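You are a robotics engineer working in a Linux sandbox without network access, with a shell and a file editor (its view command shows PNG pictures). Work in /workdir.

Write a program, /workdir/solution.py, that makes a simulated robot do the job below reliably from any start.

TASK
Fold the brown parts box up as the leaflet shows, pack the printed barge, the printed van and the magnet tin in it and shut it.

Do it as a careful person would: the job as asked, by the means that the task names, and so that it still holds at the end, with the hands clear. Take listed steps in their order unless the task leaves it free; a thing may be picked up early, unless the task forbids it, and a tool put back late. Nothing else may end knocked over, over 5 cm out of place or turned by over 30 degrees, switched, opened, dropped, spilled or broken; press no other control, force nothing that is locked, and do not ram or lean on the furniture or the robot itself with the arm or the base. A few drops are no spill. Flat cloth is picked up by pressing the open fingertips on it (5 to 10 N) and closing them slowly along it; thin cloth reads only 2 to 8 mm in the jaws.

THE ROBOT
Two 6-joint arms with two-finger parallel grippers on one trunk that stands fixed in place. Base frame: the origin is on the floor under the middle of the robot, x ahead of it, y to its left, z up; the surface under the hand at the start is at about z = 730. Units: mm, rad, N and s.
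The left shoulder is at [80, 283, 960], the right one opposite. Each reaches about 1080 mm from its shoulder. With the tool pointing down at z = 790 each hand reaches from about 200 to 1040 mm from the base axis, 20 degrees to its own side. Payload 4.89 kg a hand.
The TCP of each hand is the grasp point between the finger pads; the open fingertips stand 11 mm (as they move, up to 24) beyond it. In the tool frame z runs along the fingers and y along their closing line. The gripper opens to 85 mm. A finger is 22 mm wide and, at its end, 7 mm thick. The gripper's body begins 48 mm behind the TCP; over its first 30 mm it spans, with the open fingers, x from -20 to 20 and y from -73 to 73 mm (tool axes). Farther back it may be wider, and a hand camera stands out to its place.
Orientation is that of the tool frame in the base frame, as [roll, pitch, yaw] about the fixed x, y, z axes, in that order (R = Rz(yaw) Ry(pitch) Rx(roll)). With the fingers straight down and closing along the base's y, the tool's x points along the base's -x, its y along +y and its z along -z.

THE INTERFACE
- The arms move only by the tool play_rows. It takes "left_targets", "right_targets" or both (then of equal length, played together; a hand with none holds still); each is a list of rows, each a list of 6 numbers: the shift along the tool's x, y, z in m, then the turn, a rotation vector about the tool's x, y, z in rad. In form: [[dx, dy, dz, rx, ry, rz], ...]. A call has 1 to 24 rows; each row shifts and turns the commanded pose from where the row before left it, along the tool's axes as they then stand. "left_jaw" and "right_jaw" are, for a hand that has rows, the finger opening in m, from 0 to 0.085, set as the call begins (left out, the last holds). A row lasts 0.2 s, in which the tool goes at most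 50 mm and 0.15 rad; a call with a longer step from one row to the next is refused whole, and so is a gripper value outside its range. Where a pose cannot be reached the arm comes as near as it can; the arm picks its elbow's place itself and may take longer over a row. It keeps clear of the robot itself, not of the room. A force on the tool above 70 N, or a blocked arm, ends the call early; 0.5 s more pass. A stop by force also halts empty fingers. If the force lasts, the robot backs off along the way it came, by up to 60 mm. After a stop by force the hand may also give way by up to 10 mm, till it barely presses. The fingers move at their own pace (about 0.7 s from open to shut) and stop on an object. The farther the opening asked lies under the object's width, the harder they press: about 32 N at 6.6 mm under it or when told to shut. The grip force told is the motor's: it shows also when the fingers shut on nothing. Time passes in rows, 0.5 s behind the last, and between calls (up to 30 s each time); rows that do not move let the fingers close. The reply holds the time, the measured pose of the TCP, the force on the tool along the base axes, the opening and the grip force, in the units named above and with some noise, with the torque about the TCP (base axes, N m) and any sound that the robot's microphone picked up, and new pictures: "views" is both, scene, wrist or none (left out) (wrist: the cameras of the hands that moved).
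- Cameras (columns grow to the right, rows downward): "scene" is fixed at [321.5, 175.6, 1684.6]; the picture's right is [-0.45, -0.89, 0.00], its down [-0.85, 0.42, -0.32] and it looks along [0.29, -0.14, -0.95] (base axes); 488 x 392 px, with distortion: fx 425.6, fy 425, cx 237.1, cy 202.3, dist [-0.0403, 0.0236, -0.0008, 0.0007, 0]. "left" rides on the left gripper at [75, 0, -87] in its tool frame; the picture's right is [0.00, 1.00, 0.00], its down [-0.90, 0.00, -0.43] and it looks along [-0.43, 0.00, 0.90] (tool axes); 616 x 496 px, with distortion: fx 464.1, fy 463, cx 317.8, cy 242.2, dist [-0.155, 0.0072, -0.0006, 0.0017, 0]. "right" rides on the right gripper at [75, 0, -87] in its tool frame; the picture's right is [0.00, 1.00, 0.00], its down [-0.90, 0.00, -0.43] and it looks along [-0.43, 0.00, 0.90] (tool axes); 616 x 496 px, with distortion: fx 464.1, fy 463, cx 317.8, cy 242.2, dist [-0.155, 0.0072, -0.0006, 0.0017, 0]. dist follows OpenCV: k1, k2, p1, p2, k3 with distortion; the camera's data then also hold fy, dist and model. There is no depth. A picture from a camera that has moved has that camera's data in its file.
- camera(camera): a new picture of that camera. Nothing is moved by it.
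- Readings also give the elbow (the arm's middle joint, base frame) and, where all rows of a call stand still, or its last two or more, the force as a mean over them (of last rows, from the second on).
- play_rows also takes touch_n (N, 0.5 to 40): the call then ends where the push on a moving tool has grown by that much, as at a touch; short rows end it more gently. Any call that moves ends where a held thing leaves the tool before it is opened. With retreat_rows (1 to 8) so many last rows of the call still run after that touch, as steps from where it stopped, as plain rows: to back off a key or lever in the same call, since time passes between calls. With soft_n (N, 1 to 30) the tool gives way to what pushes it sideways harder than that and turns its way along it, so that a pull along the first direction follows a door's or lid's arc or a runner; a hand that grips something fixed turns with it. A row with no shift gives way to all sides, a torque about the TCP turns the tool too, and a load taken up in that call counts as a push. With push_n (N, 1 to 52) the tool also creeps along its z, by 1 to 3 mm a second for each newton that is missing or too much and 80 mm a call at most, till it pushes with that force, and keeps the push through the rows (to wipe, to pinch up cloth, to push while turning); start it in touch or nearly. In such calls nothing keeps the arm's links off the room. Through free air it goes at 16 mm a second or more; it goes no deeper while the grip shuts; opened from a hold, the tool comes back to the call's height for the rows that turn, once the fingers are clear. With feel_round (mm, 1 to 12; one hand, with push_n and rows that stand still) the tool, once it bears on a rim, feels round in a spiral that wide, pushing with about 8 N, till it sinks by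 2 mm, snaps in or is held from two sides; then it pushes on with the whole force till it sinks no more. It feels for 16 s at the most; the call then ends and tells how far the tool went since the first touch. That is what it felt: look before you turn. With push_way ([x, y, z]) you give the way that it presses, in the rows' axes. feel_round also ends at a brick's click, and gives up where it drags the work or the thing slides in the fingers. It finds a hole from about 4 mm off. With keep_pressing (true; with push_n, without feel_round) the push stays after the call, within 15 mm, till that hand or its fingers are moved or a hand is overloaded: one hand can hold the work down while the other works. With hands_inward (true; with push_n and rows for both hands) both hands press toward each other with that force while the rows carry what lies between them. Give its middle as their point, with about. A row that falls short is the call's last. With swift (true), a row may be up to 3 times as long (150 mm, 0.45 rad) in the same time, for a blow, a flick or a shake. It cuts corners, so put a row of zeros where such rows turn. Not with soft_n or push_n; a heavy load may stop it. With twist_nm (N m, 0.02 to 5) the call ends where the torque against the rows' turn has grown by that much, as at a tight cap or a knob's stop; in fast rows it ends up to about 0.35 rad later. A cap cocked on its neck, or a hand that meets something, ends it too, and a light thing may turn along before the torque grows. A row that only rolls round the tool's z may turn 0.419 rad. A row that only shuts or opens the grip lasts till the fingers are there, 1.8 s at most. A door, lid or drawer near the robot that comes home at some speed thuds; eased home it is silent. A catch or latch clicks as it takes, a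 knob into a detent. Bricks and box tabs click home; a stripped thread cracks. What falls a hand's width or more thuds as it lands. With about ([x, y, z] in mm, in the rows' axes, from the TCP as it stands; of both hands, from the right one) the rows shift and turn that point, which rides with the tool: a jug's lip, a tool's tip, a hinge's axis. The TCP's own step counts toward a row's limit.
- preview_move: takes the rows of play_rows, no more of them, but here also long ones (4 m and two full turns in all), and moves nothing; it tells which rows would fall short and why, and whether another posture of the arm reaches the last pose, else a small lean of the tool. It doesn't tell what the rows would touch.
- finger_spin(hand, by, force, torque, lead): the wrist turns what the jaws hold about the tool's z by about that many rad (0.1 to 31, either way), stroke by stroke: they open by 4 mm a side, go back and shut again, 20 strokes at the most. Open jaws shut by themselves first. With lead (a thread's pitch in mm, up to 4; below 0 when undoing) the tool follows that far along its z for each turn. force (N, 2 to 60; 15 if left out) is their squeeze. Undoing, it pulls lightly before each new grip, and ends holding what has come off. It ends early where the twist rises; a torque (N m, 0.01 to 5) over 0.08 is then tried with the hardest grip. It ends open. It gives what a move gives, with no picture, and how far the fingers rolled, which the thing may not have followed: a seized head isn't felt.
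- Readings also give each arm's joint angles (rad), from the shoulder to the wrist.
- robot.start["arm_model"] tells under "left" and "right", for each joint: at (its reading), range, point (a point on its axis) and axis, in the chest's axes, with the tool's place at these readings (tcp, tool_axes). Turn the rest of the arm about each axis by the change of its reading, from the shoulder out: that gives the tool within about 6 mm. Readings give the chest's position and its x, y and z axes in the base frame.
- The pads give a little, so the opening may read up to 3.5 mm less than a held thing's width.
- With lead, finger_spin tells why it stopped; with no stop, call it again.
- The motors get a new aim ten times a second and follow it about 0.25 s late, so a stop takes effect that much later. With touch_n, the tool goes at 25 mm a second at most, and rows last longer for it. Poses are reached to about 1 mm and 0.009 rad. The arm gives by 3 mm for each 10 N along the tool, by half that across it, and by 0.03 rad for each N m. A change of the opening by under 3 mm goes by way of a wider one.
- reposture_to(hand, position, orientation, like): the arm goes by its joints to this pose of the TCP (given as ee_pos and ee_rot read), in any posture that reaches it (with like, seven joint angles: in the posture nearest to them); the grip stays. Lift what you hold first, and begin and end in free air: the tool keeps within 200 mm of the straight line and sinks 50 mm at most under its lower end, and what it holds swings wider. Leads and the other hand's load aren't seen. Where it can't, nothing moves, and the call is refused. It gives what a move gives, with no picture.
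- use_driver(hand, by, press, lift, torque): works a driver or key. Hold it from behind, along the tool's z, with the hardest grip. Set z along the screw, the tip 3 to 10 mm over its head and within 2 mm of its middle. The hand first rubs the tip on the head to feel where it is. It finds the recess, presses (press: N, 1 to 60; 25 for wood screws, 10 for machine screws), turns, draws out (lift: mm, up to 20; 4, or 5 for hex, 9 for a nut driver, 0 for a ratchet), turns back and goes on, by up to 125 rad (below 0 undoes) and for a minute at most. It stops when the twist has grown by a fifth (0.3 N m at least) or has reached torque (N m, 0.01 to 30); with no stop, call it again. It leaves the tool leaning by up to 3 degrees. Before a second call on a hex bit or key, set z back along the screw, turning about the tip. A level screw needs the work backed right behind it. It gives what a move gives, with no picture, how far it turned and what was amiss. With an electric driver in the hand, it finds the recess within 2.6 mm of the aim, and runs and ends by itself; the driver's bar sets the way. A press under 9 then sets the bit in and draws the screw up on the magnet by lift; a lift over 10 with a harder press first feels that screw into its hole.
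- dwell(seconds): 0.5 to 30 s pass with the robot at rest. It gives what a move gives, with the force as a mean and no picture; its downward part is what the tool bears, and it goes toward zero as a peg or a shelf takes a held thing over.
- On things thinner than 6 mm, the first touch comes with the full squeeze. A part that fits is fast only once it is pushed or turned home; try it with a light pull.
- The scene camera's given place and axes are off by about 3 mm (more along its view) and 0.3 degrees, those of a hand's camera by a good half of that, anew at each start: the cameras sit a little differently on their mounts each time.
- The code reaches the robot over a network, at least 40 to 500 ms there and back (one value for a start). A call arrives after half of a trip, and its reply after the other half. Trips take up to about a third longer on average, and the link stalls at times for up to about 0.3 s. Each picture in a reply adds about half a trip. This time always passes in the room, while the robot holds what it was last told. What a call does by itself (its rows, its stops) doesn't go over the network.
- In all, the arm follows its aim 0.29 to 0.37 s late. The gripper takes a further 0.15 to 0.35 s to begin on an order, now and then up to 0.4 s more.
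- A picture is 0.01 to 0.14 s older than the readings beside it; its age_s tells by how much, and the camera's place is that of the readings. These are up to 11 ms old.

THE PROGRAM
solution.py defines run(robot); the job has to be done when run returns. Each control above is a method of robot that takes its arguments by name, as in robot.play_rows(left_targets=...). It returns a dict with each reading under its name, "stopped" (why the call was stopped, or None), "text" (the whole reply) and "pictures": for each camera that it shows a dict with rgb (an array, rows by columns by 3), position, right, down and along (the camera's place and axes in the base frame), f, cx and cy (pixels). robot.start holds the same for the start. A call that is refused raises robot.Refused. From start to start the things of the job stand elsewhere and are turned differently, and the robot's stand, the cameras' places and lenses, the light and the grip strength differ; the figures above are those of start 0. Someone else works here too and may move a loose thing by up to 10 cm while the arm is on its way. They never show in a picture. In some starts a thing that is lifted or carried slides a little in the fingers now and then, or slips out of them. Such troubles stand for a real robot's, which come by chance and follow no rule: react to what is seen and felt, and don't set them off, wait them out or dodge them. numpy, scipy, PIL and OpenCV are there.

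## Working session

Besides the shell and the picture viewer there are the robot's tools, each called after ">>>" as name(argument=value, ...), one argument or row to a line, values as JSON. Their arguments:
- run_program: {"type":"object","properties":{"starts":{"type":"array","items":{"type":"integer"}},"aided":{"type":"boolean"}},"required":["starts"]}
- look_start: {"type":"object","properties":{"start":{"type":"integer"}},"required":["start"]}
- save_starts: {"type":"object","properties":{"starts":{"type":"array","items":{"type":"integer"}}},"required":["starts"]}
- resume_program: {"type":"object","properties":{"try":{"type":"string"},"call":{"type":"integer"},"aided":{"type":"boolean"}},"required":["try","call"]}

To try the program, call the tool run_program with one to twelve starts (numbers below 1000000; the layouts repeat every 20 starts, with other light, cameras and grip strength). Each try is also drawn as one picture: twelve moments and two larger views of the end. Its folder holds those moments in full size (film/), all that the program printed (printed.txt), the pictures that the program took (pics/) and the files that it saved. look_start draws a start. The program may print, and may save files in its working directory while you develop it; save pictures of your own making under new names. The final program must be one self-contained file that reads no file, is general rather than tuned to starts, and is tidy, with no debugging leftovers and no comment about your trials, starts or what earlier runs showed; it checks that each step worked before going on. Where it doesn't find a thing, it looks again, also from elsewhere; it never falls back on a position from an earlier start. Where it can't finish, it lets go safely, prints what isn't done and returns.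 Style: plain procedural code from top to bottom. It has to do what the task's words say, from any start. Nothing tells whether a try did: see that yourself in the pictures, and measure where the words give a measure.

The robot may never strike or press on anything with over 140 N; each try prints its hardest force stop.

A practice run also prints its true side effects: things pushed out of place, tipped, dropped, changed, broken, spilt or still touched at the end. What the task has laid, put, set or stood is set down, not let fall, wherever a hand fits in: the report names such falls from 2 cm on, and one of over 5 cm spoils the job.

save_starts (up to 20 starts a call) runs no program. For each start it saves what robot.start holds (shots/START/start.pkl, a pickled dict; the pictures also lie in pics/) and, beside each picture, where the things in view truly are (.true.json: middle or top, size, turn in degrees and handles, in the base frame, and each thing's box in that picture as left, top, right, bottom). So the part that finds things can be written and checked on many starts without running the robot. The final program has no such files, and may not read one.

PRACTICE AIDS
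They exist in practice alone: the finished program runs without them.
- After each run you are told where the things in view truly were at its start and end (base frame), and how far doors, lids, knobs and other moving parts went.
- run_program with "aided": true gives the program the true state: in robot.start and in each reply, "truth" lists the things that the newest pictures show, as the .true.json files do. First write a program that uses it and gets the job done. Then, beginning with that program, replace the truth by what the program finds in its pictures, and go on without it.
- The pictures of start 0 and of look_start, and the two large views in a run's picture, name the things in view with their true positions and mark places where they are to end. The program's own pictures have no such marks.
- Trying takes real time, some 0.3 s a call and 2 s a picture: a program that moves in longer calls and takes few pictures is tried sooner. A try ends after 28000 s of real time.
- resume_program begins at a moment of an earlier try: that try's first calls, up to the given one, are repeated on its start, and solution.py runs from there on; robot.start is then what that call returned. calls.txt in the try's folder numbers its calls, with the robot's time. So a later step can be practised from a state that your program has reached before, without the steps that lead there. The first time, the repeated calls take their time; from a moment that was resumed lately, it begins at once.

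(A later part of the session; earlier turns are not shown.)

```bash
cd /workdir; cat src/p7*.py src/dev.py
```

```text
# -------------------------------------------------------------------------------------- motion

def apart(first, second):
    """The shift and the turn (a rotation vector in the first pose's axes) between two poses."""
    return second[:3, 3] - first[:3, 3], Rotation.from_matrix(first[:3, :3].T @ second[:3, :3]).as_rotvec()


def split_rows(paths, stride):
    """Cut the hands' paths into rows of equal number, with the pose that each row ends at."""
    rows, reached = {hand: [] for hand in paths}, {hand: [state.aim[hand]] for hand in paths}
    for targets in zip(*paths.values()):
        gaps = {hand: apart(reached[hand][-1], target) for hand, target in zip(paths, targets)}
        count = 1 + int(max(max(np.linalg.norm(shift) / stride, np.linalg.norm(turn) / 0.13)
                            for shift, turn in gaps.values()) - 1e-6)
        for hand, (shift, turn) in gaps.items():
            for _ in range(count):
                position, axes = reached[hand][-1][:3, 3], reached[hand][-1][:3, :3]
                rows[hand].append(np.r_[axes.T @ shift / count / 1000, turn / count].tolist())
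                axes = axes @ Rotation.from_rotvec(turn / count).as_matrix()
                reached[hand].append(pose(position + shift / count, axes))
    return rows, reached


def take_note(reply):
    """Keep a reply's readings, and count the clicks that were heard."""
    state.reading = reply
    state.clicks += sum(line.count('click') for line in reply['text'].splitlines() if 'heard' in line)


def play(paths, stride=40, jaw=None, **options):
    """Move the hands through their poses, `stride` mm a row; true if an asked-for touch ended it."""
    rows, reached = split_rows(paths, stride)
    count = len(next(iter(rows.values())))
    for first in range(0, count, 24):
        arguments = {hand + '_targets': rows[hand][first:first + 24] for hand in paths}
        if jaw is not None:
            arguments.update({hand + '_jaw': jaw / 1000 for hand in paths})
        try:
            take_note(state.robot.play_rows(**arguments, **options))
        except state.robot.Refused as refusal:
            raise Trouble(str(refusal))
        stopped = state.reading['stopped']
        for hand in paths:
            state.aim[hand] = measured(hand) if stopped else reached[hand][min(first + 24, count)]
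        if stopped and 'left the tool' in stopped:
            if state.load:
                raise Trouble(f'the {state.load} slipped out of the fingers')
            return play({hand: path[-1:] for hand, path in paths.items()}, stride, jaw, **options)
        if stopped and 'touch_n' not in options:
            raise Trouble(stopped)
        if stopped:
            return True
    return False


def move(hand, poses, stride=40, rest=0, **options):
    """Move one hand through poses and keep it at the last for `rest` rows."""
    poses = list(np.reshape(poses, (-1, 4, 4)))
    return play({hand: poses + poses[-1:] * rest}, stride, **options)


def nudge(hand, offset, stride=40, **options):
    return move(hand, shifted(state.aim[hand], offset), stride, **options)


def retreat(hand, poses, stride=15, **options):
    """A move that ends in free air, where the arm's small offset and the force's zero are taken anew."""
    move(hand, poses, stride, rest=3, **options)
    state.aim[hand], state.zero[hand] = measured(hand), np.array(state.reading[hand + '_force'])


def glide(hand, poses, stride=40, **options):
    """A move through free air that has to arrive."""
    retreat(hand, poses, stride, **options)
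    if np.linalg.norm(apart(state.aim[hand], np.reshape(poses, (-1, 4, 4))[-1])[0]) > 20:
        raise Trouble(f'the {hand} arm fell short')


def wait(seconds):
    take_note(state.robot.dwell(seconds=seconds))


def box_way(direction):
    """A direction of the box frame in the base frame."""
    return table_frame(state.box)[:3, :3] @ direction


def force(hand, direction):
    """The force on a hand along a direction of the box frame."""
    return (state.reading[hand + '_force'] - state.zero[hand]) @ box_way(direction)


def opening(hand):
    return state.reading[hand + '_opening']


def placed(poses):
    """Poses of the box frame in the base frame."""
    return table_frame(state.box) @ poses


def blend(hand, start, end):
    """Poses from one to the other, with the wrist spinning the way that keeps it inside its range."""
    spins = arm_joints(hand, np.array([start, end])).spin
    tilt = np.degrees(np.linalg.norm(end[:3, 2] - start[:3, 2]))
    count = 2 + int(max(np.linalg.norm(end[:3, 3] - start[:3, 3]) / 35, (abs(spins[1] - spins[0]) + tilt) / 6))
    poses = np.linspace(start, end, count)
    along = poses[:, :3, 2] = unit(poses[:, :3, 2])
    link = arm_joints(hand, poses).link
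    cos, sin = heading(np.linspace(*spins, count))[:, :, None]
    poses[:, :3, 0] = -link * cos - np.cross(along, link) * sin
    poses[:, :3, 1] = np.cross(along, poses[:, :3, 0])
    return poses[1:]


def things(without=None):
    """Point clouds of all that a hand must keep clear of."""
    points = [item_points(name, place) for name, place in state.items.items() if name != without]
    if state.box is not None:
        points.append(carried(table_frame(state.box), box_points(state.folds)))
    return [state.scenery] + ([cKDTree(np.concatenate(points))] if points else [])


def routes(hand, start, end):
    """Waypoints worth trying between two poses, the plainest first."""
    def above(point, height):
        return raised(point, max(0, state.table + height - point[2, 3]))

    yield [start, end]
    if state.load:
        for angle in (-90, -45, -135, 0, 180):
            via = pose(level(state.box[:2] + 170 * heading(state.box[2] + angle), start[2, 3]), end[:3, :3])
            if on_map(state.room, via[:3, 3]) > 10:
                yield [start, via, end]
    for height in (130, 220, 310):
        yield [start, above(start, height), above(end, height), end]
    yield [start, backed(start, 60), backed(end, 80), end]
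    for height, (x, y) in product((220, 310), ((0, 130), (-130, 130), (-130, 0), (-130, 260), (0, 260), (130, 130))):
        aside = (x, y * HANDS[hand], 0)
        first, last = above(start, height), above(end, height)
        yield [start, first, shifted(first, aside), shifted(last, aside), last, end]
        yield [start, shifted(first, aside), shifted(last, aside), backed(end, 80), end]


def travel(hand, target, jaw=None):
    """Take a hand to a pose through free air."""
    start, obstacles, other = state.aim[hand], things(state.load), spheres_now(OTHER[hand])
    width = np.clip(max(opening(hand), jaw or 0), 0, 85)
    options = []
    for route in routes(hand, start, target):
        legs = [blend(hand, a, b) for a, b in zip(route, route[1:]) if not np.allclose(a, b)]
        path = np.concatenate([start[None], *legs, target[None]])
        room = clearance(hand, path, width, obstacles, other)
        steps = np.arange(len(path))
        wanted = np.minimum(np.minimum(room[0] + steps, room[-1] + steps[::-1]) - 2, 25 if state.load else 12)
        options.append(((room - wanted).min(), path[1:]))
        if options[-1][0] >= 0:
            break
    margin, path = max(options, key=lambda option: option[0])
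    if margin < -12:
        raise Trouble(f'the {hand} hand has no free way')
    glide(hand, path, jaw=jaw)


def park(hand):
    """Take a hand out of the way, to its own side."""
    for x, y in ((310, 480), (230, 660), (110, 780)):
        spot = np.array([x, y * HANDS[hand]])
        if state.box is None or np.linalg.norm(spot - state.box[:2]) > 430:
            break
    target = pose(level(spot, state.table + 320), tool_axes((60, 420 * HANDS[hand]) - spot))
    if np.linalg.norm(apart(state.aim[hand], target)[0]) > 20:
        travel(hand, target)


def withdraw(hand, height=70):
    """Lift a hand straight off the work."""
    retreat(hand, raised(state.aim[hand], height))


def pin(hand, hold, push=25):
    """Press the box down with shut fingers, from a pose just over it, and keep pressing."""
    travel(hand, approach(hold), jaw=0)
    if move(hand, hold, 10, touch_n=5):
        raise Trouble('the box is not where it was seen')
    state.pinning = hand
    move(hand, state.aim[hand], rest=2, push_n=push, push_way=(-hold[2, :3]).tolist(), keep_pressing=True)
    if not 2 < hold[2, 3] - measured(hand)[2, 3] < 22:
        raise Trouble('the box is not where it was seen')


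def unpin():
    """Lift the hand that pins the box.  Its aim has crept well under where it stands."""
    hand, state.pinning = state.pinning, None
    if hand:
        state.aim[hand][:3, 3] = measured(hand)[:3, 3]
        retreat(hand, raised(state.aim[hand], state.reading[hand + '_force'][2] / 2 + 12), 40)


# ------------------------------------------------------------------------------------- looking

def take_picture(name):
    picture = dict(state.robot.camera(camera=name)['pictures'][name], name=name)
    picture['position'] = picture['position'] + state.mounts[name] @ [picture['right'], picture['down']]
    picture['arms'] = []
    for hand in HANDS:
        centres, radii, _ = spheres_now(hand)
        in_view = FINGER_SPHERES if hand == name and opening(hand) > 60 else slice(None)
        picture['arms'] += zip(centres[0, in_view], radii[in_view] + 3)
    return picture


def look_from(hand, poses, jaw=0):
    """Take a hand's picture from the first of these poses that it can take."""
    room = clearance(hand, np.array(poses), jaw, things(), spheres_now(OTHER[hand]))
    if room.max() < 0:
        raise Trouble(f'the {hand} hand cannot look there')
    travel(hand, poses[np.argmax(np.minimum(room, 10))], jaw)
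    return take_picture(hand)


def overhead(hand, spot, height):
    """Poses with the camera looking straight down on a spot or short of it, the handiest first."""
    found = []
    for short in (0, 70, 140):
        above = level(spot[:2] + short * unit((60, 420 * HANDS[hand]) - spot[:2]), state.table + height)
        poses = np.array([pose(above - axes @ (75, 0, -87), axes)
                          for axes in (tool_axes(heading(angle), -25) for angle in range(0, 360, 30))])
        found += list(poses[np.argsort(abs(arm_joints(hand, poses).spin))])
    return found


def look_down(hand, spot, height):
    park(OTHER[hand])
    return look_from(hand, overhead(hand, np.array(spot, float), height), 85)


def nearer_hand(spot):
    return 'left' if spot[1] > 0 else 'right'


def box_point(point):
    return carried(table_frame(state.box), level(point))


def move_box(place):
    """Note a new place of the box, and with it of all that is packed."""
    for name in state.packed:
        shift = table_frame(place) @ np.linalg.inv(table_frame(state.box))
        x, y, _ = carried(shift, level(state.items[name]))
        state.items[name] = np.array([x, y, state.items[name][2] + place[2] - state.box[2]])
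    state.box = place


def see_box(picture, loose=()):
    """Find the box in a picture, near where it was or else anywhere; true if it was found."""
    loose = loose or state.unsure
    sure, fair = (0.55, 0.45) if picture['name'] == 'scene' else (0.8, 0.6)
    fits = [] if state.box is None else [fit_box(picture, state.box, state.folds, loose)]
    if not fits or fits[0].agreement < sure:
        middle, half = (MAP_MIDDLE, 550) if state.box is None else (state.box, 200)
        fits += [fit_box(picture, place, state.folds, loose) for place in search_box(picture, middle, half)
                 if not state.folds or abs(wrapped(place[2] - state.box[2])) < 90]
    best = max(fits, key=lambda fit: fit.agreement)
    if best.agreement < fair:
        return False
    move_box(best.place)
    state.folds, state.colours[picture['name']] = best.folds, best.colour
    return True


def inspect(loose=(), focus=(0, 40)):
    """Look at the box from above, with the other hand out of the way, and return the picture."""
    hand = nearer_hand(state.box)
    for hand, height in ((hand, 380), (OTHER[hand], 460)):
        picture = look_down(hand, box_point(focus), height)
        if see_box(picture, loose):
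            note_items(picture, list(state.items), state.box, 330, 0.6)
            return picture
    raise Trouble('the box is not to be seen')


def confirm(creases, focus=(0, 40), slack=15):
    """See that these creases have stayed as they were folded."""
    folded = {name: state.folds[name] for name in creases}
    inspect(creases, focus)
    for name, angle in folded.items():
        if state.folds[name] < angle - slack:
            raise Trouble(f'the {name} did not stay folded')
    state.folds.update(folded)


def lid_is_down():
    """Look at the box aslant, from where a lid that stood ajar would show against the bare table."""
    hand = nearer_hand(state.box)
    park(OTHER[hand])
    views = []
    for angle in sorted((0, 180, 30, 150, 60, 120, 90),
                        key=lambda angle: -min(on_map(state.room, box_point((0, -50) - 150 * heading(angle))), 45)):
        axes = tool_axes(heading(angle), 20)
        views.append(pose(level(230 * heading(angle), 260) - axes @ (75, 0, -87), axes))
    picture = look_from(hand, placed(np.array(views)), 85)
    if not see_box(picture):
        return False
    view = top_view(picture, state.box, 270, 1.0)
    shut, ajar = (silhouette(view, state.box, {**state.folds, 'lid': angle}) for angle in (90, 80))
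    return card_evidence(view, state.colours[hand])[ajar & ~grown(shut, 4)].mean() < 0


def camera_plane(picture):
    return np.array([picture['right'], picture['down']])[:, :2]


def set_camera_right(picture, shift):
    """Correct a camera's place so that what it showed moves by this shift."""
    state.mounts[picture['name']] = state.mounts[picture['name']] + camera_plane(picture) @ shift
    picture['position'] = picture['position'] + level(shift)


def calibrate():
    """Set the hands' cameras right by views of the blank from opposite sides; return the views."""
    hand = nearer_hand(state.box)
    for _ in range(3):
        pictures, places = [look_down(hand, box_point((0, 49)), 460)], []
        across = state.aim[hand][:3, 0]
        poses = overhead(hand, box_point((0, 49)), 460)
        pictures.append(look_from(hand, sorted(poses, key=lambda view: round(view[:3, 0] @ across)), 85))
        pictures.append(look_down(OTHER[hand], box_point((0, 49)), 460))
        for picture in pictures:
            if see_box(picture):
                places.append(state.box[:2])
        if len(places) == 3 and np.ptp(places, axis=0).max() < 14:
            first, second = camera_plane(pictures[0]).T, camera_plane(pictures[1]).T
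            true_place = places[0] + first @ np.linalg.lstsq(first - second, places[1] - places[0], None)[0]
            set_camera_right(pictures[1], true_place - places[1])
            set_camera_right(pictures[2], true_place - places[2])
            state.box[:2] = true_place
            return pictures[1:]
    raise Trouble('the views of the box do not agree')


def survey():
    """Find the blank, set the cameras right by it, and map the table."""
    for hand in HANDS:
        glide(hand, raised(state.aim[hand], max(0, state.table + 320 - state.aim[hand][2, 3])), jaw=0)
        park(hand)
    spots = [(550, 0), (500, -300), (500, 300), (350, -150), (700, -150)]
    found = see_box(take_picture('scene'))
    while spots and not found:
        spot = spots.pop(0)
        found = see_box(look_down(nearer_hand(spot), spot, 520))
    if not found:
        raise Trouble('the box is not to be seen')
    pictures = calibrate()
    for hand in HANDS:
        park(hand)
    scene = take_picture('scene')
    place = state.box
    if see_box(scene) and np.linalg.norm(place[:2] - state.box[:2]) < 25:
        set_camera_right(scene, place[:2] - state.box[:2])
        state.box = place
    for picture in pictures + [scene]:
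        add_to_map(picture)
    finish_map()
    return scene


def note_items(picture, names, middle, half, scale, least=0.62):
    """Note those of these items that the picture shows, and return their names."""
    found = find_items(picture, names, middle, half, scale, least)
    state.items.update(found)
    return set(found)


def locate_items(names, scene=None):
    """Find these items on the table: with the scene camera, or else with the hands' cameras."""
    if scene is None:
        for hand in HANDS:
            park(hand)
        scene = take_picture('scene')
    missing = set(names) - note_items(scene, names, state.box, 620, 0.5)
    spots = [state.box[:2] + 270 * heading(angle) for angle in range(0, 360, 45)] + [state.box[:2]]
    spots.sort(key=lambda spot: -on_map(state.room, spot))
    for spot in [state.items[name][:2] for name in missing if name in state.items] + spots:
        if missing and on_map(distance_from(state.support), spot) < 40 * CELL:
            picture = look_down(nearer_hand(spot), spot, 460)
            add_to_map(picture)
            finish_map()
            missing -= note_items(picture, missing, spot, 400, 0.7, 0.5)
    if missing:
        raise Trouble(f'the {" and the ".join(missing)} cannot be found')
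    for name in names:
        spot = np.int32((state.items[name][:2] - MAP_MIDDLE + MAP_HALF) * CELL)
        state.bare |= cv2.circle(np.zeros(state.bare.shape, np.uint8), spot, int(45 * CELL), 1, -1) > 0
    finish_map()


# ---- dev wrapper
import pickle as _pk, time as _t, traceback as _tb, os as _os
np.set_printoptions(suppress=True,precision=1,linewidth=200)
_L=open('log.txt','w')
def log(*a): _L.write(' '.join(map(str,a))+'\n'); _L.flush()
_T={}; _N=[0]
class _R:
    def __init__(s,r): s.r=r; s.start=r.start; s.Refused=r.Refused
    def __getattr__(s,n):
        def f(**k):
            import sys
            fr=sys._getframe(1); names=[]
            while fr and len(names)<7:
                if fr.f_code.co_name not in('play','move','nudge','run','persevere','go','<module>','<lambda>'): names.append(fr.f_code.co_name)
                if fr.f_code.co_name=='run': break
                fr=fr.f_back
            r=getattr(s.r,n)(**k); _N[0]+=1
            t=r.get('truth')
            if t:
                t=t.get('things',t) if isinstance(t,dict) else t
                _T.clear(); _T.update({x['name'].replace('brown parts box ',''):x for x in t})
            if n=='camera':
                log(_N[0],'CAM',k['camera'],'<'.join(names[1:4]),' '.join(f"{''.join(w[0] for w in m.split())}={x['now']:.0f}" for m,x in sorted(_T.items()) if abs(x.get('now',0))>1))
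            else:
                hs=[h for h in HANDS if h+'_targets' in k] or list(HANDS)
                B=table_frame(state.box) if state.box is not None else np.eye(4)
                heard=[l for l in r['text'].split('\n') if l.startswith('heard') or 'short' in l]
                log(_N[0],'%.0fs'%r['clock'],'<'.join(names[:3]),*['%s %s F%s op%.1f'%(h[0],carried(np.linalg.inv(B),r[h+'_ee_pos']),np.array(r[h+'_force'])@B[:3,:3],r[h+'_opening']) for h in hs],(r['stopped'] or '')[:110],*heard)
            return r
        return f
def _wrap(name,after):
    f=globals()[name]
    def g(*a,**k):
        t=_t.time(); r=f(*a,**k); after(r,a,_t.time()-t); return r
    globals()[name]=g
def _box():
    b=_T.get('brown parts box')
    return ' err %s %.1f'%(state.box[:2]-b['centre'][:2],wrapped(state.box[2]-b['yaw'])) if b and state.box is not None else ''
_wrap('fit_box',lambda r,a,t:log('   fit %.2f'%r.agreement,r.place,{''.join(w[0] for w in n.split()):round(r.folds[n]) for n in (a[3] if len(a)>3 else ())},'%.1fs'%t))
_wrap('see_box',lambda r,a,t:log('   SEE',a[0]['name'],r,_box()))
_wrap('calibrate',lambda r,a,t:log('   CAL',state.mounts,_box()))
_wrap('best_place',lambda r,a,t:log('   PLACE',r,r-state.box,'%.0fs'%t))
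_IN={'van':'printed van','tin':'magnet tin','barge':'printed barge'}
_wrap('find_items',lambda r,a,t:log('   ITEMS',list(a[1]),*['%s %s'%(n,(p[:2]-_T[_IN[n]]['centre'][:2],round(wrapped(p[2]-_T[_IN[n]]['yaw'],180))) if _IN[n] in _T else p) for n,p in r.items()]))
_wrap('lid_is_down',lambda r,a,t:log('   LID',r))
def checkpoint(tag):
    d={k:v for k,v in vars(state).items() if k not in('robot','reading')}
    _pk.dump((_N[0],d),open('ck_%s.pkl'%tag,'wb')); log('== CHECKPOINT',tag,'call',_N[0])
def restore(robot,path):
    n,d=_pk.load(open(path,'rb')); vars(state).update(d); state.robot=robot; state.reading=robot.start; _N[0]=n
PEEK=True
def peek(c,force=False):
    if PEEK or force:
        r=state.robot.camera(camera=c); n=sum(l.count('click') for l in r['text'].splitlines() if 'heard' in l); state.clicks+=n
        if n: log('   CLICK',n)

_print=print
def print(*a): log('!!',*a); _print(*a)
def go(robot,ck=None,first=0,last=99):
    robot=_R(robot)
    if ck: restore(robot,ck)
    else: start(robot)
    try:
        for i,job in enumerate(jobs()):
            if first<=i<=last:
                persevere(*job[1:]); checkpoint('j%d'%i)
        if last==99:
            for h in HANDS: park(h)
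            peek('scene',True)
    except Exception:
        log(_tb.format_exc()); _print(_tb.format_exc()[-300:])
```

```bash
cd /workdir; cat src/p8*.py
```

```text
# ------------------------------------------------------------------------- handling the items

def grips(name, upright):
    """Ways to hold an item, in its own frame: the pose, the width in the jaws, and how awkward it is.

    For packing only the upright grip will do; leaning ones reach farther.
    """
    (length, width, _), _, _, lengthwise = ITEMS[name]
    leans = [(0, 0)] if upright else list(product((0, 12, -12, 24, -24, 34, -34), (0, 12, -12)))
    for turn in (0, 90, 180, 270):
        across, other_way = (length, not lengthwise) if turn % 180 else (width, lengthwise)
        for lean, roll in leans if across < 60 and not (upright and other_way) else ():
            axes = tool_axes(heading(turn), lean) @ Rotation.from_euler('x', roll, degrees=True).as_matrix()
            height = 3 + 11 * abs(axes[2, 0]) + (across / 2 + 11) * abs(axes[2, 1])
            tip = UP * 10 + axes[:, 2] * (height - 10) / axes[2, 2]
            yield pose(tip - axes[:, 2] * tip_depth(across), axes), across, other_way + abs(lean) / 8 + abs(roll) / 2


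def in_box(place):
    return bool(np.all(abs(carried(np.linalg.inv(table_frame(state.box)), level(place))[:2]) < (80, 58)))


def item_frame(place):
    return raised(table_frame(place), CARD * in_box(place))


def standing_things(without):
    """What a hand that grips or sets down an item must miss: all but the box's low parts."""
    card = box_points(state.folds)
    points = [carried(table_frame(state.box), card[card[:, 2] > 30])]
    points += [item_points(name, place) for name, place in state.items.items() if name != without]
    return [state.scenery, cKDTree(np.concatenate(points))]


def plan_carry(name, origin, goal, upright):
    """The best hand and grip to take an item from one place to another, and the room that they leave."""
    obstacles, options = standing_things(name), []
    for hand, (grip, width, awkward), turn in product(HANDS, grips(name, upright), (0, 180)):
        poses = np.array([item_frame(origin) @ grip, item_frame(goal + (0, 0, turn)) @ grip])
        room = min(clearance(hand, [end, backed(end, rise)], width + spare, obstacles).min()
                   for end, rise, spare in zip(poses, (110, 70), (8 if in_box(origin) else 20, 8)))
        spin = abs(arm_joints(hand, poses).spin).sum()
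        options.append((min(room, 5) - awkward - spin / 100 + HANDS[hand] * origin[1] / 300,
                        SimpleNamespace(room=room, hand=hand, grip=grip, width=width, goal=goal + (0, 0, turn))))
    return max(options, key=lambda option: option[0])[1]


def pick(name, goal):
    """Look at an item closely and grip it; return the plan for carrying it to its goal."""
    for _ in range(4):
        expected = state.items[name]
        carry = plan_carry(name, expected, goal, in_box(goal))
        if carry.room < -12:
            raise Trouble(f'the {name} cannot be gripped where it lies')
        hand, width = carry.hand, carry.width
        park(OTHER[hand])
        travel(hand, backed(item_frame(expected) @ carry.grip, 110), jaw=85)
        if not note_items(take_picture(hand), [name], expected, 170, 1.0, 0.5):
            raise Trouble(f'the {name} is not where it was seen')
        place = state.items[name]
        place[2] = expected[2] + wrapped(place[2] - expected[2], 180)
        if near(place, expected, 15, 20):
            break
    grip = item_frame(place) @ carry.grip
    glide(hand, backed(grip, 60), 20, jaw=width + (12 if in_box(place) else 22))
    if move(hand, grip, 5, touch_n=5):
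        nudge(hand, UP)
        if state.aim[hand][2, 3] > grip[2, 3] + 7:
            withdraw(hand)
            raise Trouble(f'the fingers landed on something beside the {name}')
    move(hand, state.aim[hand], rest=5, jaw=0)
    if not 0.55 * width < opening(hand) < width + 5:
        move(hand, state.aim[hand], rest=4, jaw=min(85, width + 22))
        withdraw(hand)
        raise Trouble(f'the fingers missed the {name}')
    state.load, state.carrier = name, hand
    state.packed.discard(name)
    glide(hand, raised(backed(state.aim[hand], 30), 36), 10)
    return carry


def set_down(name, carry, goal):
    """Carry the held item over to a place and lower it; let go if it touches down where it should."""
    hand, target = carry.hand, item_frame(goal) @ carry.grip
    travel(hand, raised(target, 64))
    if opening(hand) < 0.55 * carry.width:
        raise Trouble(f'the {name} slipped out of the fingers')
    touched = move(hand, raised(target, -7), 4, touch_n=2.5)
    if not touched or state.aim[hand][2, 3] > target[2, 3] + 12:
        glide(hand, raised(target, 64), 10)
        return False
    state.load, state.items[name] = None, goal
    move(hand, state.aim[hand], rest=4, jaw=opening(hand) + 9)
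    retreat(hand, raised(state.aim[hand], 80), 10)
    return True


def shift_item(name, goal):
    """Move an item to a place; if it finds no proper footing there, put it back and shun that place."""
    carry = pick(name, goal)
    if not set_down(name, carry, carry.goal):
        state.shunned.append(goal[:2])
        set_down(name, carry, state.items[name])
        raise Trouble(f'the {name} found no footing')


def free_spot(name, zone):
    """The nearest roomy and handy place for an item outside the zone that the box needs."""
    here = state.items[name]
    spots = here[:2] + np.mgrid[-600:601:15, -600:601:15].reshape(2, -1).T
    others = cKDTree([place[:2] for other, place in state.items.items() if other != name] + state.shunned)
    card = cKDTree(carried(table_frame(state.box), box_points(state.folds))[:, :2])
    room = np.min([zone.query(spots)[0] - 25, card.query(spots)[0] - 25, others.query(spots)[0] - 45,
                   on_map(state.room, spots)], axis=0) - ITEMS[name][0][0] / 2
    cost = np.linalg.norm(spots - here[:2], axis=1) + 8 * np.maximum(30 - room, 0)
    for index in sorted(np.flatnonzero(room > 0), key=cost.__getitem__):
        place = np.array([*spots[index], here[2]])
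        if plan_carry(name, place, place, True).room > 4:
            return place
    raise Trouble(f'there is no room to put the {name} aside')


def slide_box(place):
    """Slide the box over the table under light pressure.  It lags, so the fingers go a little farther."""
    change = place - state.box
    beyond = place + change * min(0.6, 20 / np.linalg.norm(change * (1, 1, 2.5)))
    goal = beyond if slide_holds(beyond) else place
    holds = slide_holds(goal)
    for hand in HANDS:
        park(hand)
    for hand, hold in holds.items():
        travel(hand, raised(placed(hold), 70), jaw=0)
    for hand, hold in holds.items():
        touched = move(hand, raised(placed(hold), -10), 4, touch_n=2)
        if not touched or state.aim[hand][2, 3] > placed(hold)[2, 3] + 8:
            raise Trouble('the box is not where it was seen')
    frames = np.array([table_frame(between) for between in slide_path(goal)])
    pressed = {hand: raised(np.linalg.inv(frames[0]) @ state.aim[hand], -2.5) for hand in holds}
    play({hand: frames @ pressed[hand] for hand in holds}, 8)
    move_box(place)
    play({hand: [raised(state.aim[hand], 70)] for hand in holds}, 12)
    inspect()


def near(place, other, distance, angle):
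    return np.linalg.norm(place[:2] - other[:2]) < distance and abs(wrapped(place[2] - other[2])) < angle


def make_room(names):
    """Move items aside and slide the box, as far as these steps need it."""
    for _ in range(12):
        settled = names[0] in state.plan and near(state.box, state.plan[names[0]], 7, 3)
        place = state.box if settled else best_place(names)
        state.plan = dict.fromkeys(names, state.plan[names[0]] if settled else place)
        zone = keep_out(names, place)
        hindering = [name for name, spot in state.items.items() if not in_box(spot) and in_the_way(zone, name, spot)]
        for name in hindering:
            shift_item(name, free_spot(name, zone))
        if np.any(place != state.box):
            slide_box(place)
        elif hindering:
            inspect()
        else:
            return
    raise Trouble('the box does not stay where it is put')


# ------------------------------------------------------------------------------------- folding

def begin(name, focus, push=25):
    """Pin the box for a step, and let the working hand see exactly where it lies."""
    roles, expected = cast(name, state.box), state.box
    if roles.room < -6:
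        raise Trouble('there is no room to work')
    park(roles.worker)
    pin(roles.holder, placed(roles.hold), push)
    out = bearing(STEPS[name].out)
    views = [pose(level(focus + further * heading(out), height), tool_axes(heading(out + turn)))
             for turns in ((0, 30, -30, 60, -60), (90, -90))
             for height, further, turn in product((230, 170, 120), (0, 35, 70, -35), turns)]
    if not see_box(look_from(roles.worker, placed(np.array(views)))):
        raise Trouble('the box is not to be seen')
    if not near(state.box, expected, 12, 6):
        raise Trouble('the box is not where it was seen')
    return roles


def end(roles):
    withdraw(roles.worker, 70)
    unpin()
    retreat(roles.holder, backed(state.aim[roles.holder], 70))


def push_and_lift(hand, edge, out, length, top, push):
    """From the table, press a panel's edge toward its crease and swing it up by friction."""
    outward = box_way(level(out))
    felt = 0
    for _ in range(4):
        move(hand, edge, 2, rest=3)
        felt = force(hand, level(out))
        if felt > push - 2:
            break
        edge = shifted(edge, -outward * min(3, (push - felt) / 2.5))
    else:
        return False
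    radius = length + 1 - felt / 2.5
    path = []
    for angle in (2, 4, 7, *range(10, top + 1, 5)):
        reach, rise = radius * heading(angle) - (0.5 + np.radians(angle)) * heading(angle + 90)
        path.append(shifted(edge, outward * (reach - radius) + UP * (rise + 1)))
    move(hand, path, rest=2)
    return True


def touch_table(hand):
    """Lower shut fingers to the table, and return the height of their TCP there."""
    if move(hand, raised(state.aim[hand], state.table + 20 - state.aim[hand][2, 3]), 1, touch_n=2):
        return state.aim[hand][2, 3]
    raise Trouble('the fingers found no table')


def lift_edge(hand, crease, out, length, top=60, push=12):
    """Raise a flat panel by its edge, so that it stays standing off the table.

    That has worked if the edge still bears on the fingers at the top, or if they pass under it.
    """
    beside = placed(fingers(crease, out, (length + 6, 7)))
    travel(hand, raised(beside, 60), jaw=0)
    for attempt in range(3):
        glide(hand, beside, 15)
        edge, table = placed(fingers(crease, out, (length - 2, 0))), touch_table(hand)
        edge[2, 3] = table - 1 - 0.4 * attempt
        nudge(hand, UP * (edge[2, 3] - table))
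        if push_and_lift(hand, edge, out, length, top, push + 2 * attempt):
            lifted = np.hypot(force(hand, level(out)), force(hand, UP)) > 1.8
        else:
            lifted = measured(hand)[2, 3] < table + 0.8
        nudge(hand, box_way(level(out) * 6 + UP * 6), 2)
        nudge(hand, box_way(level(out) * (length / 2 + 8)), 10)
        if lifted:
            return
    raise Trouble('the edge would not come up')


def fold_over(hand, path, seconds):
    """Fold a panel well past square and hold it there, so that it springs back to about square."""
    path = placed(path)
    glide(hand, raised(path[0], 20))
    move(hand, path, 6, rest=3)
    wait(seconds)
    move(hand, path[:5:-1], 10)
    withdraw(hand)


def fold_side(side):
    """Fold a side up and both its ears in; that pushes the side back, so set it upright again."""
    label = 'right' if side > 0 else 'left'
    name, ears = f'{label} side', [f'{label} front ear', f'{label} back ear']
    crease, out = (81.5 * side, 0), (side, 0)
    roles = begin(name, (90 * side, 40))
    hand = roles.worker
    if state.folds.get(name, 0) < 70:
        lift_edge(hand, crease, out, WALL)
        fold_over(hand, sweep_path(crease, out, WALL, 160), 8)
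    state.folds[name] = 91
    for ear, way in zip(ears, (-1, 1)):
        path = placed(ear_path(side, way))
        travel(hand, raised(path[0], 55))
        move(hand, path, 15, rest=3)
        move(hand, path[:14:-1], 15)
        withdraw(hand, 55)
        state.folds[ear] = 89
    path = placed(sweep_path(crease, out, WALL, 100)[5:])
    travel(hand, raised(path[0], 10))
    move(hand, path, 5, touch_n=6)
    move(hand, path[3], 10)
    end(roles)
    confirm([name, *ears], (0, 10))


def box_felt(hand, expected):
    """Set the box's place right lengthwise, by where the fingers that bear on its front have come to lie."""
    forward = box_way(level(FRONT))
    move_box(state.box + forward * (apart(placed(expected), measured(hand))[0] @ forward))


def roll_front(hand):
    """Fold the flat front over the ears, push its inner wall hard against them, and drag that down.

    The fingers end standing on the floor, where they keep the inner wall from springing back.
    """
    lift_edge(hand, (0, -111), FRONT, 45, top=70)
    path = placed(inner_wall_path())
    travel(hand, raised(path[0], 20))
    state.folds.update(SPRUNG_FRONT)
    move(hand, path[:-6], 7)
    move(hand, path[-6:], 4)
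    reach = -19
    while True:
        move(hand, placed(at_inner_wall((reach, 11))), 3, rest=3)
        push = force(hand, level(BACK))
        if push > 29:
            break
        reach += min(6, (40 - push) / 4)
        if reach > 28 or reach > 0 and push < 3:
            raise Trouble('the inner wall does not bear on the fingers')
    move(hand, placed(np.array([at_inner_wall((reach, -6)), at_inner_wall((reach - 6, -6))])), 2, rest=3)


def gather_front(hand, way):
    """Close the jaws on a front that is creased and half up: one finger raises it, the other folds it in."""
    wide = [placed(astride_tab(way, (reach, 20), 45, 80)) for reach in (46, 16, -14)]
    travel(hand, backed(wide[0], 50), jaw=80)
    move(hand, wide[:2], 6)
    if not move(hand, wide[2], 2, touch_n=6):
        raise Trouble('the front wall is not where it was seen')
    box_felt(hand, astride_tab(way, (0, 20), 45, 80)); peek(hand)
    for point, lean, width in GATHER_FRONT:
        move(hand, placed(astride_tab(way, point, lean, width)), 5, rest=2, jaw=width); peek(hand)
        if opening(hand) > width + 8:
            raise Trouble('the inner wall jams')
    move(hand, placed(astride_tab(way)), rest=8, jaw=0)


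def leave_inner_wall(hand):
    """Ease the fingers off the floor and away from the inner wall, so that its tabs pass over their slots."""
    here = measured(hand)
    move(hand, [raised(here, 2), shifted(here, box_way((0, 4, 3)))], 1, rest=2)
    nudge(hand, box_way((0, 10, 4)), 3)
    withdraw(hand, 70)


def pinch_tabs(hand):
    """Pinch the inner wall against the front wall, lightly and hard by turns, till both tabs click home."""
    for width in (14, 0, 15, 10.5) * 4:
        if state.clicks < 2:
            move(hand, state.aim[hand], rest=6, jaw=width)
    move(hand, state.aim[hand], rest=4, jaw=opening(hand) + 14)


def fold_front():
    """Fold the front wall up and its inner wall over, and press on their top till the tabs are home."""
    standing = state.folds.get('front wall', 0)
    if standing > 82:
        state.folds.update(LOCKED_FRONT)
        return
    creased = standing > 35
    if creased:
        make_room(['half-raised front'])
    roles = begin('half-raised front' if creased else 'front', (0, -100), 45)
    hand, way, state.clicks = roles.worker, roles.way, 0
    if creased:
        gather_front(hand, way)
    else:
        roll_front(hand)
    state.folds.update(LOCKED_FRONT)
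    unpin()
    withdraw(roles.holder, 50)
    box_felt(hand, astride_tab(way) if creased else at_inner_wall((-8, 2))); peek(hand); log('   FELT', _box())
    pin(roles.holder, placed(wall_top_hold(roles.holder, way, table_frame(state.box))[0]), 45)
    wait(2)
    if not creased:
        leave_inner_wall(hand)
        if state.clicks < 2:
            travel(hand, raised(placed(astride_tab(way)), 70), jaw=36)
            if move(hand, placed(astride_tab(way)), 5, touch_n=8):
                raise Trouble('the jaws do not go over the front wall')
    if opening(hand) > 4:
        pinch_tabs(hand)
    end(roles)
    confirm(['front wall'], (0, 10), slack=7)


def fold_wing(side):
    name = 'right wing' if side > 0 else 'left wing'
    crease, out = (77 * side, 176), (side, 0)
    roles = begin(name, (90 * side, 120))
    lift_edge(roles.worker, crease, out, 37.5)
    fold_over(roles.worker, sweep_path(crease, out, 37.5, 170, depth=9), 2)
    state.folds[name] = 96
    end(roles)
    confirm([name], (0, 110))


def lift_flap():
    """Start the flap's crease.  It has to stay springy, for it holds the shut lid by its pressure."""
    roles = begin('flap', (0, 190))
    lift_edge(roles.worker, (0, 219.6), BACK, 37.4, top=65)
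    state.folds['flap'] = 30
    end(roles)
    inspect(focus=(0, 110))


def raise_back_wall():
    """Fold the flap up, lift the lid by its root, and fold the back wall up against the ears."""
    roles = begin('lid', (0, 150))
    hand = roles.worker
    if state.folds.get('back wall', 0) + state.folds.get('lid', 0) < 15:
        path = placed(sweep_path((0, 219.6), BACK, 37.4, 84, lean=0))
        travel(hand, raised(path[0], 50))
        glide(hand, raised(path[0], 5), 10)
        move(hand, path, 5, rest=2); peek(hand)
        state.folds['flap'] = 51
        move(hand, placed(at_back((162, 8), 0)), 4, rest=2); peek(hand)
        edge = placed(at_back((158.6, 0), 0))
        edge[2, 3] = touch_table(hand) + 0.5
        if not push_and_lift(hand, edge, BACK, LID, 60, 8):
            raise Trouble('the lid would not come up')
        nudge(hand, box_way((0, 75, 0)), 10)
        state.folds['lid'] = 28
    path = placed(RAISE_BACK_WALL)
    travel(hand, backed(path[0], 30)); peek(hand)
    state.folds.update({'back wall': 47, 'lid': 27})
    move(hand, path, 7, rest=2); peek(hand)
    wait(4)
    move(hand, placed(LEAVE_BACK_WALL), 10)
    retreat(hand, backed(state.aim[hand], 70))
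    unpin()
    withdraw(roles.holder, 60)
    confirm(['back wall'], (0, 0))


# ------------------------------------------------------------------------ packing and shutting

def clear_of_the_walls(name, place):
    """Whether an item lies in the box and leaves room for the wings and the flap to come down."""
    points = carried(np.linalg.inv(table_frame(state.box)), item_points(name, place))
    return abs(points[:, 0]).max() < 74 and -48 < points[:, 1].min() and points[:, 1].max() < 60


def place_in_box(name):
    """An item's own place in the box, or the roomiest other one if something lies there."""
    _, middle, angle, _ = ITEMS[name]
    others = [item_points(other, place)[:, :2] for other, place in state.items.items() if other != name]
    others = cKDTree(np.concatenate(others))
    options = []
    for *middle, angle in [(*middle, angle), *product(range(-55, 56, 5), range(-30, 36, 5), (0, 90))]:
        place = np.array([*box_point(middle)[:2], state.box[2] + angle])
        gap = others.query(item_points(name, place)[:, :2])[0].min()
        if gap > 6 and clear_of_the_walls(name, place):
            if not options and middle == list(ITEMS[name][1]):
                return place
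            options.append((min(gap, plan_carry(name, place, place, True).room + 14), place))
    if not options:
        raise Trouble(f'there is no room for the {name} in the box')
    return max(options, key=lambda option: option[0])[1]


def pack(*names):
    """Put these items in their places in the box, and see that they lie there."""
    for name in names:
        if name not in state.packed:
            here = state.items[name]
            if not in_box(here) and plan_carry(name, here, here, True).room < 0:
                shift_item(name, free_spot(name, keep_out(['lid'], state.box)))
            shift_item(name, place_in_box(name))
            state.packed.add(name)
    seen = note_items(inspect(focus=(0, 0)), names, state.box, 150, 1.0, 0.5)
    state.packed = {name for name in seen if clear_of_the_walls(name, state.items[name])}
    for name in set(names) - state.packed:
        raise Trouble(f'the {name} is not in its place')


def shut_lid():
    """Bring the lid over, tuck its flap in behind the front wall, and press it home."""
    roles = begin('lid', (0, 20))
    back, front = roles.worker, roles.holder
    path = placed(BRING_LID)
    travel(back, backed(path[0], 60))
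    glide(back, path[0], 10)
    move(back, path, 5, rest=2); peek(back)
    state.folds.update({'back wall': 88, 'lid': 60})
    unpin()
    glide(front, backed(state.aim[front], 25), 10)
    glide(front, placed(TUCK_FLAP[0]), 10); peek(front)
    move(front, placed(TUCK_FLAP), 4, rest=2); peek(front)
    move(back, placed(LOWER_LID), 4, rest=2); peek(front)
    glide(front, placed(LEAVE_FLAP), 10); peek(front)
    move(back, placed(PRESS_LID), 4, rest=2); peek(front)
    wait(3)
    state.folds.update({'back wall': 90, 'lid': 91, 'flap': 88})
    nudge(back, UP * 15, 4)
    withdraw(back)
    if not lid_is_down():
        raise Trouble('the lid did not stay shut')
```

```bash
cd /workdir; cat src/p9*.py
```

```text
# ------------------------------------------------------------------------------------- the job

def start(robot):
    state.robot, state.reading = robot, robot.start
    state.aim = {hand: measured(hand) for hand in HANDS}
    state.zero = {hand: np.zeros(3) for hand in HANDS}
    state.mounts = {name: np.zeros(2) for name in ('scene', *HANDS)}
    state.table, state.box, state.clicks = 730.0, None, 0
    state.folds, state.items, state.colours, state.plan = {}, {}, {}, {}
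    state.packed, state.unsure, state.shunned = set(), [], []
    state.load = state.carrier = state.pinning = None
    state.scenery = cKDTree(np.zeros((1, 3)))
    size = int(2 * MAP_HALF * CELL)
    state.bare, state.covered, state.leaflets, state.mat = np.zeros((4, size, size), bool)


def let_go(hand):
    """Set down what a hand holds, and take it off the work."""
    if state.load and hand == state.carrier:
        state.load = None
        if opening(hand) > 10:
            move(hand, raised(state.aim[hand], state.table + 18 - state.aim[hand][2, 3]), 4, touch_n=2.5)
    if hand == state.pinning:
        unpin()
    if state.aim[hand][2, 3] < state.table + 170:
        if opening(hand) > 4:
            move(hand, state.aim[hand], rest=4, jaw=min(85, opening(hand) + 14))
        retreat(hand, backed(state.aim[hand], 90), 10)


def look_again():
    """Find the box, the angles of the unsure creases and the loose items afresh."""
    if state.items:
        for hand in HANDS:
            park(hand)
        scene, folds = take_picture('scene'), state.folds
        see_box(scene)
        state.folds = folds
        inspect()
        locate_items([name for name in ITEMS if name not in state.packed], scene)


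def persevere(steps, creases, action, *arguments):
    """Make room for these steps and do the action; after trouble, look again and try anew."""
    state.unsure = []
    for attempt in range(1, TRIES + 1):
        try:
            if attempt > 1:
                look_again()
            if steps:
                make_room(steps)
            return action(*arguments)
        except Trouble as trouble:
            print(f'{action.__name__}: {trouble}')
            state.unsure = creases
            for hand in sorted(HANDS, key=lambda hand: hand == state.pinning):
                with suppress(Trouble):
                    let_go(hand)
            if attempt == TRIES:
                raise


def find_everything():
    locate_items(list(ITEMS), survey())


def jobs():
    """The job's parts in order: words, the steps to make room for, the creases at stake, the action."""
    tray, lid = ['right side', 'left side', 'front'], ['right wing', 'left wing', 'flap', 'lid']
    return [
        ('find the box and the items', [], [], find_everything),
        ('fold the right side and its ears', tray, ['right side', 'right front ear', 'right back ear'], fold_side, 1),
        ('fold the left side and its ears', tray[1:], ['left side', 'left front ear', 'left back ear'], fold_side, -1),
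        ('fold and lock the front wall', tray[2:], list(LOCKED_FRONT), fold_front),
        ('fold the right wing', lid, ['right wing'], fold_wing, 1),
        ('fold the left wing', lid[1:], ['left wing'], fold_wing, -1),
        ('crease the flap', lid[2:], [], lift_flap),
        ('raise the back wall', lid[3:], ['back wall', 'lid'], raise_back_wall),
        *[(f'pack the {name}', [], [], pack, *list(ITEMS)[:count]) for count, name in enumerate(ITEMS, 1)],
        ('shut the lid', lid[3:], ['back wall', 'lid', 'flap'], shut_lid),
    ]


def run(robot):
    start(robot)
    left = jobs()
    try:
        while left:
            persevere(*left[0][1:])
            left.pop(0)
        for hand in HANDS:
            park(hand)
    except Trouble:
        print('Not done: ' + ', '.join(job[0] for job in left))
    else:
        print('The box is folded, packed and shut.')
```

```bash
cd /workdir; for s in 21 22 33 25 29 26 27 28 39 38 30 34; do echo "== $s"; grep -n "!!" runs/044_start$s/log.txt | cut -c1-170; done; cat tmp/F.sh; cat tmp/L.sh
```

```text
== 21
159:!! fold_front: INJECTED ('at_inner_wall', 1, 'roll_front')
230:!! fold_front: the front wall did not stay folded
399:!! pack: the van slipped out of the fingers
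== 22
226:!! fold_front: INJECTED ('at_inner_wall', 1, 'roll_front')
255:!! fold_front: the front wall is not where it was seen
== 33
155:!! fold_front: INJECTED ('at_inner_wall', 1, 'roll_front')
184:!! fold_front: the front wall is not where it was seen
237:!! fold_front: the inner wall jams
== 25
404:!! shut_lid: INJECTED ('unpin', 1, 'shut_lid')
== 29
187:!! fold_front: the right hand has no free way
452:!! shut_lid: INJECTED ('lid_is_down', 1, None)
== 26
310:!! raise_back_wall: INJECTED ('travel', 2, 'raise_back_wall')
== 27
77:!! fold_side: INJECTED ('ear_path', 2, 'fold_side')
== 28
217:!! fold_wing: INJECTED ('fold_over', 1, 'fold_wing')
== 39
401:!! pack: the tin slipped out of the fingers
== 38
148:!! fold_front: stopped in row 4 (left hand): the force on the tool passed its limit at 70 N (the readings are from after the stop); the commanded pose is now the meas
432:!! pack: the fingers missed the tin
== 30
359:!! pack: the barge slipped out of the fingers
== 34
# F.sh RUN : log of the front step from the roll on
n=$(grep "CHECKPOINT j${3:-2}" /workdir/runs/$1/log.txt | sed 's/.*call //')
DROP='(l|r)(be|fe|s)=[0-9-]+ ?' sh /workdir/tmp/L.sh $1 $((n+${2:-18})) ${4:-9999} 'glide<(travel|survey)|^ *(fit|ITEMS|File|Trace|return|~|\^|During|raise|\.\.\.)|~~' | cut -c1-130
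# L.sh RUN [from] [to] [pattern-to-drop] : log of a run, CAM lines joined to the call before
R=$(ls -d /workdir/runs/$1 /workdir/runs/$1_* 2>/dev/null | tail -1)
awk -v a=${2:-0} -v b=${3:-99999} '$1 ~ /^[0-9]+$/ {n=$1} n>=a && n<=b' $R/log.txt | sed -E 's/ +/ /g; s/stopped in row ([0-9]+).*force on the tool changed.*/TOUCH/; s/stopped in row [0-9]+ .*left the tool.*/LEFT/; s/ op0\.[0-9]//; s/(CAM [a-z]+) [a-z_]*[<_][a-z_<]*/\1/' | sed -E "s/${DROP:-XXX}//g" | grep -v -E "${4:-glide<(travel|withdraw|unpin|survey)}" | awk '{ if ($2=="CAM") {$1="";$2="";$3=""; printf " |%s", $0} else printf "\n%s", $0 } END{print ""}' | sed -E 's/ +/ /g; s/ [0-9]+s / /; s/<[a-z_]+<[a-z_]+ / /' | cut -c1-190
```

```bash
cd /workdir; ls runs/044_start38 | head -30; sh tmp/F.sh 044_start38 18 | cut -c1-220 | head -70
```

```text
calls.txt
ck_j0.pkl
ck_j1.pkl
ck_j10.pkl
ck_j11.pkl
ck_j2.pkl
ck_j3.pkl
ck_j4.pkl
ck_j5.pkl
ck_j6.pkl
ck_j7.pkl
ck_j8.pkl
ck_j9.pkl
film
film.png
log.txt
pics
printed.txt
solution.py

114 roll_front<fold_front l [ -0.4 -33.8 79.7] F[ 0.8 -2. 2.9] 
115 roll_front<fold_front l [ -1.7 -24.5 37.8] F[-0.1 1.4 3.2] 
116 roll_front<fold_front l [ -1.1 -26.8 34.2] F[2.1 2.4 1.9] 
117 roll_front<fold_front l [ -1. -28.8 34.1] F[-0.9 11. 0.4] 
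118 roll_front<fold_front l [ -1.4 -30.8 35.8] F[0.7 1.8 1.9] stopped in row 4 (left hand): the force on the tool passed its limit
!! fold_front: stopped in row 4 (left hand): the force on the tool passed its limit at 70 N (the readings are from after the stop)
119 retreat<let_go l [ -0.6 -24. 125. ] F[ 0.7 1. -1. ] 
120 retreat r [ 0.1 50.6 41.3] F[-0.2 0.2 0.9] 
121 retreat<let_go r [ 0.2 96.8 117.3] F[-0.9 0.2 -0.1] | 
 SEE scene True err [-2.4 -3.1] -0.5 | fw=50 iw=33 wt=56
 SEE left True err [ 0.3 -0.6] 0.2
 PLACE [609.3 49.4 127.2] [0. 0. 0.] 0s
 PLACE [609.3 49.4 127.2] [0. 0. 0.] 0s
130 pin r [-0.5 55.7 34. ] F[-0. -0.9 1.1] 
131 pin r [-0.8 55.5 28.3] F[ 0.7 5. 25.9] | fw=50 iw=33
 SEE left True err [1.3 0.2] 0.2
136 gather_front<fold_front l [ 35.4 -59.7 59.4] F[-0.5 -0.7 0.4] op80.7 
137 gather_front<fold_front l [ 35.9 -42.1 60.9] F[-0.4 -4.1 0.1] op81.2 TOUCH | fw=88 iw=33 wt=56
139 gather_front<fold_front l [ 36.2 -51.3 56.3] F[ 0.4 -4.7 2.7] op65.6 | fw=89 iw=33 wt=56
141 gather_front<fold_front l [ 36. -57. 53.8] F[ 1.7 -4.4 -0.5] op53.3 | fw=89 iw=33 wt=56
143 gather_front<fold_front l [ 36. -55.3 53.1] F[ 0.9 -1.9 1.2] op42.5 | fw=90 iw=36 wt=64
145 gather_front<fold_front l [ 36.5 -52.7 49.9] F[-1.4 -2. 1.4] op32.9 | fw=90 iw=42 wt=82
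147 gather_front<fold_front l [ 36.9 -51.9 47.4] F[0.4 1.4 2. ] op27.6 LEFT
148 gather_front<fold_front l [ 35.5 -51.6 45.7] F[0.3 2.3 1.3] op27.6 | fw=88 iw=50 wt=92
150 gather_front<fold_front l [ 35. -53.6 40.8] F[2. 0.3 8. ] op21.0 | fw=89 iw=62 wt=97
152 gather_front<fold_front l [ 35.2 -53.8 40. ] F[ 2.1 9.7 22.4] op20.9 | fw=89 iw=62 wt=96
154 gather_front<fold_front l [ 34.9 -55.6 39.8] F[ 1.1 16. 23.8] op18.4 
155 retreat r [ 0.6 57.8 42.2] F[-0.7 0.9 0.2] 
156 retreat r [ 0.4 56.6 90.4] F[ 0.1 -0.1 -0.8] | fw=88 iw=81 wt=84
 FELT err [-1.9 -1.4] 0.2
160 pin<fold_front r [-76. -57.2 87.5] F[-0.2 0.3 -0.5] 
161 pin<fold_front r [-76.2 -57.3 74.1] F[ 2.5 2.9 10.3] 
162 wait<fold_front l [ 34.4 -59.8 37.4] F[-3.3 -4.5 11.8] op9.4 r [-76.6 -58.2 72.1] F[ 4.6 10.5 41.3] heard: click, click
163 pinch_tabs<fold_front l [ 34.5 -60.5 37. ] F[ 0.2 -0.1 -0.1] op23.6 
164 retreat l [ 34.3 -56.4 102.4] F[-1.1 0.3 0.2] op23.6 
165 retreat r [-75.7 -55.4 84.6] F[-0.2 -0.4 0.1] 
166 retreat r [-122.1 -55.7 138.6] F[-0.1 0.2 0.6] | fw=89 iw=85 wt=95
 SEE left True err [ 2. -0.3] 0.5
== CHECKPOINT j3 call 170
 PLACE [663. 96.7 168.5] [45. 45. 40.] 1s
175 slide_box<make_room l [ -0.9 -21. 28.7] F[-0.2 0.2 0.8] TOUCH
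176 slide_box<make_room r [ 0.3 139.5 28.6] F[-0.6 -0.3 -0.6] TOUCH
177 slide_box<make_room l [ 22.8 -86.3 28.5] F[-1.5 2.2 5.7] r [-89.3 28.5 28.4] F[1.6 3.1 7. ] op0.0 
178 slide_box<make_room l [ 23.9 -88. 28.6] F[0.3 1. 5.1] r [-92.8 21.7 28.5] F[2.6 3.8 7.1] op0.0 
179 slide_box<make_room l [ -3.4 -29.8 96.7] F[-0.5 0.4 0. ] r [-23. 128.8 95.5] F[-0.4 0.7 -0.3] op0.0 | fw=89 iw=86 wt=94
 SEE left True err [ 1.3 -2.1] -0.2
 PLACE [691.3 103.9 152.8] [15. 15. 0.] 0s
187 slide_box<make_room l [ 0.6 -21.1 28.5] F[-0.3 -0.4 0.5] TOUCH
188 slide_box<make_room l [ -9.6 -53.3 28.5] F[0.6 1.5 3.4] 
189 slide_box<make_room l [ -3.8 -33.5 97.5] F[-0. 0.1 0.4] | fw=89 iw=86 wt=94
 SEE left True err [ 1.3 -0.3] 0.8
196 pin r [-24.4 160.6 37.1] F[ 0.7 0.4 -0.4] 
197 pin r [-24.6 160.7 28.5] F[ 5.4 4.4 22.2] | iw=86
 SEE left True err [ 2. -1.8] 0.6
201 retreat l [129.5 176.6 32.3] F[-0.5 0.2 -0.1] 
202 touch_table l [129.2 176.9 24. ] F[ 0.9 -0.3 0. ] TOUCH
203 lift_edge<fold_wing l [128.9 176.4 23.8] F[1.5 1.5 4.2] 
204 push_and_lift l [126.6 175.9 23.8] F[13.2 2.9 7.7] 
205 push_and_lift l [109.6 175.6 52.8] F[ 9.7 -0.2 6.7] 
206 lift_edge<fold_wing l [112.3 175.2 57.5] F[-0.6 -1.1 0.7] 
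207 lift_edge<fold_wing l [139. 174.9 58.9] F[-1.1 -0.8 0. ] 
208 retreat l [136.1 175.8 49.5] F[ 0. -0.1 -0.7] 
209 fold_over<fold_wing l [ 75.8 175.5 41.6] F[ 2. -1. 2.7] 
210 fold_over<fold_wing l [ 59.7 175.2 32.8] F[-0.3 -0.7 1.7] 
211 wait l [ 59.8 175.2 32.8] F[-0.7 -0.4 2.3] r [-26.6 158.6 28.3] F[-1.7 -0.1 26.2] op0.0 
212 fold_over<fold_wing l [117.1 175.2 38.9] F[ 0.9 -0.7 0.9] 
213 retreat l [117.8 175.5 107.4] F[-0. -0.1 0.2] 
214 retreat l [118.2 174.5 179.3] F[-0.5 0.4 0.3] 
215 retreat r [-24.6 161. 42.7] F[ 0.5 -0.8 0.5] 
```

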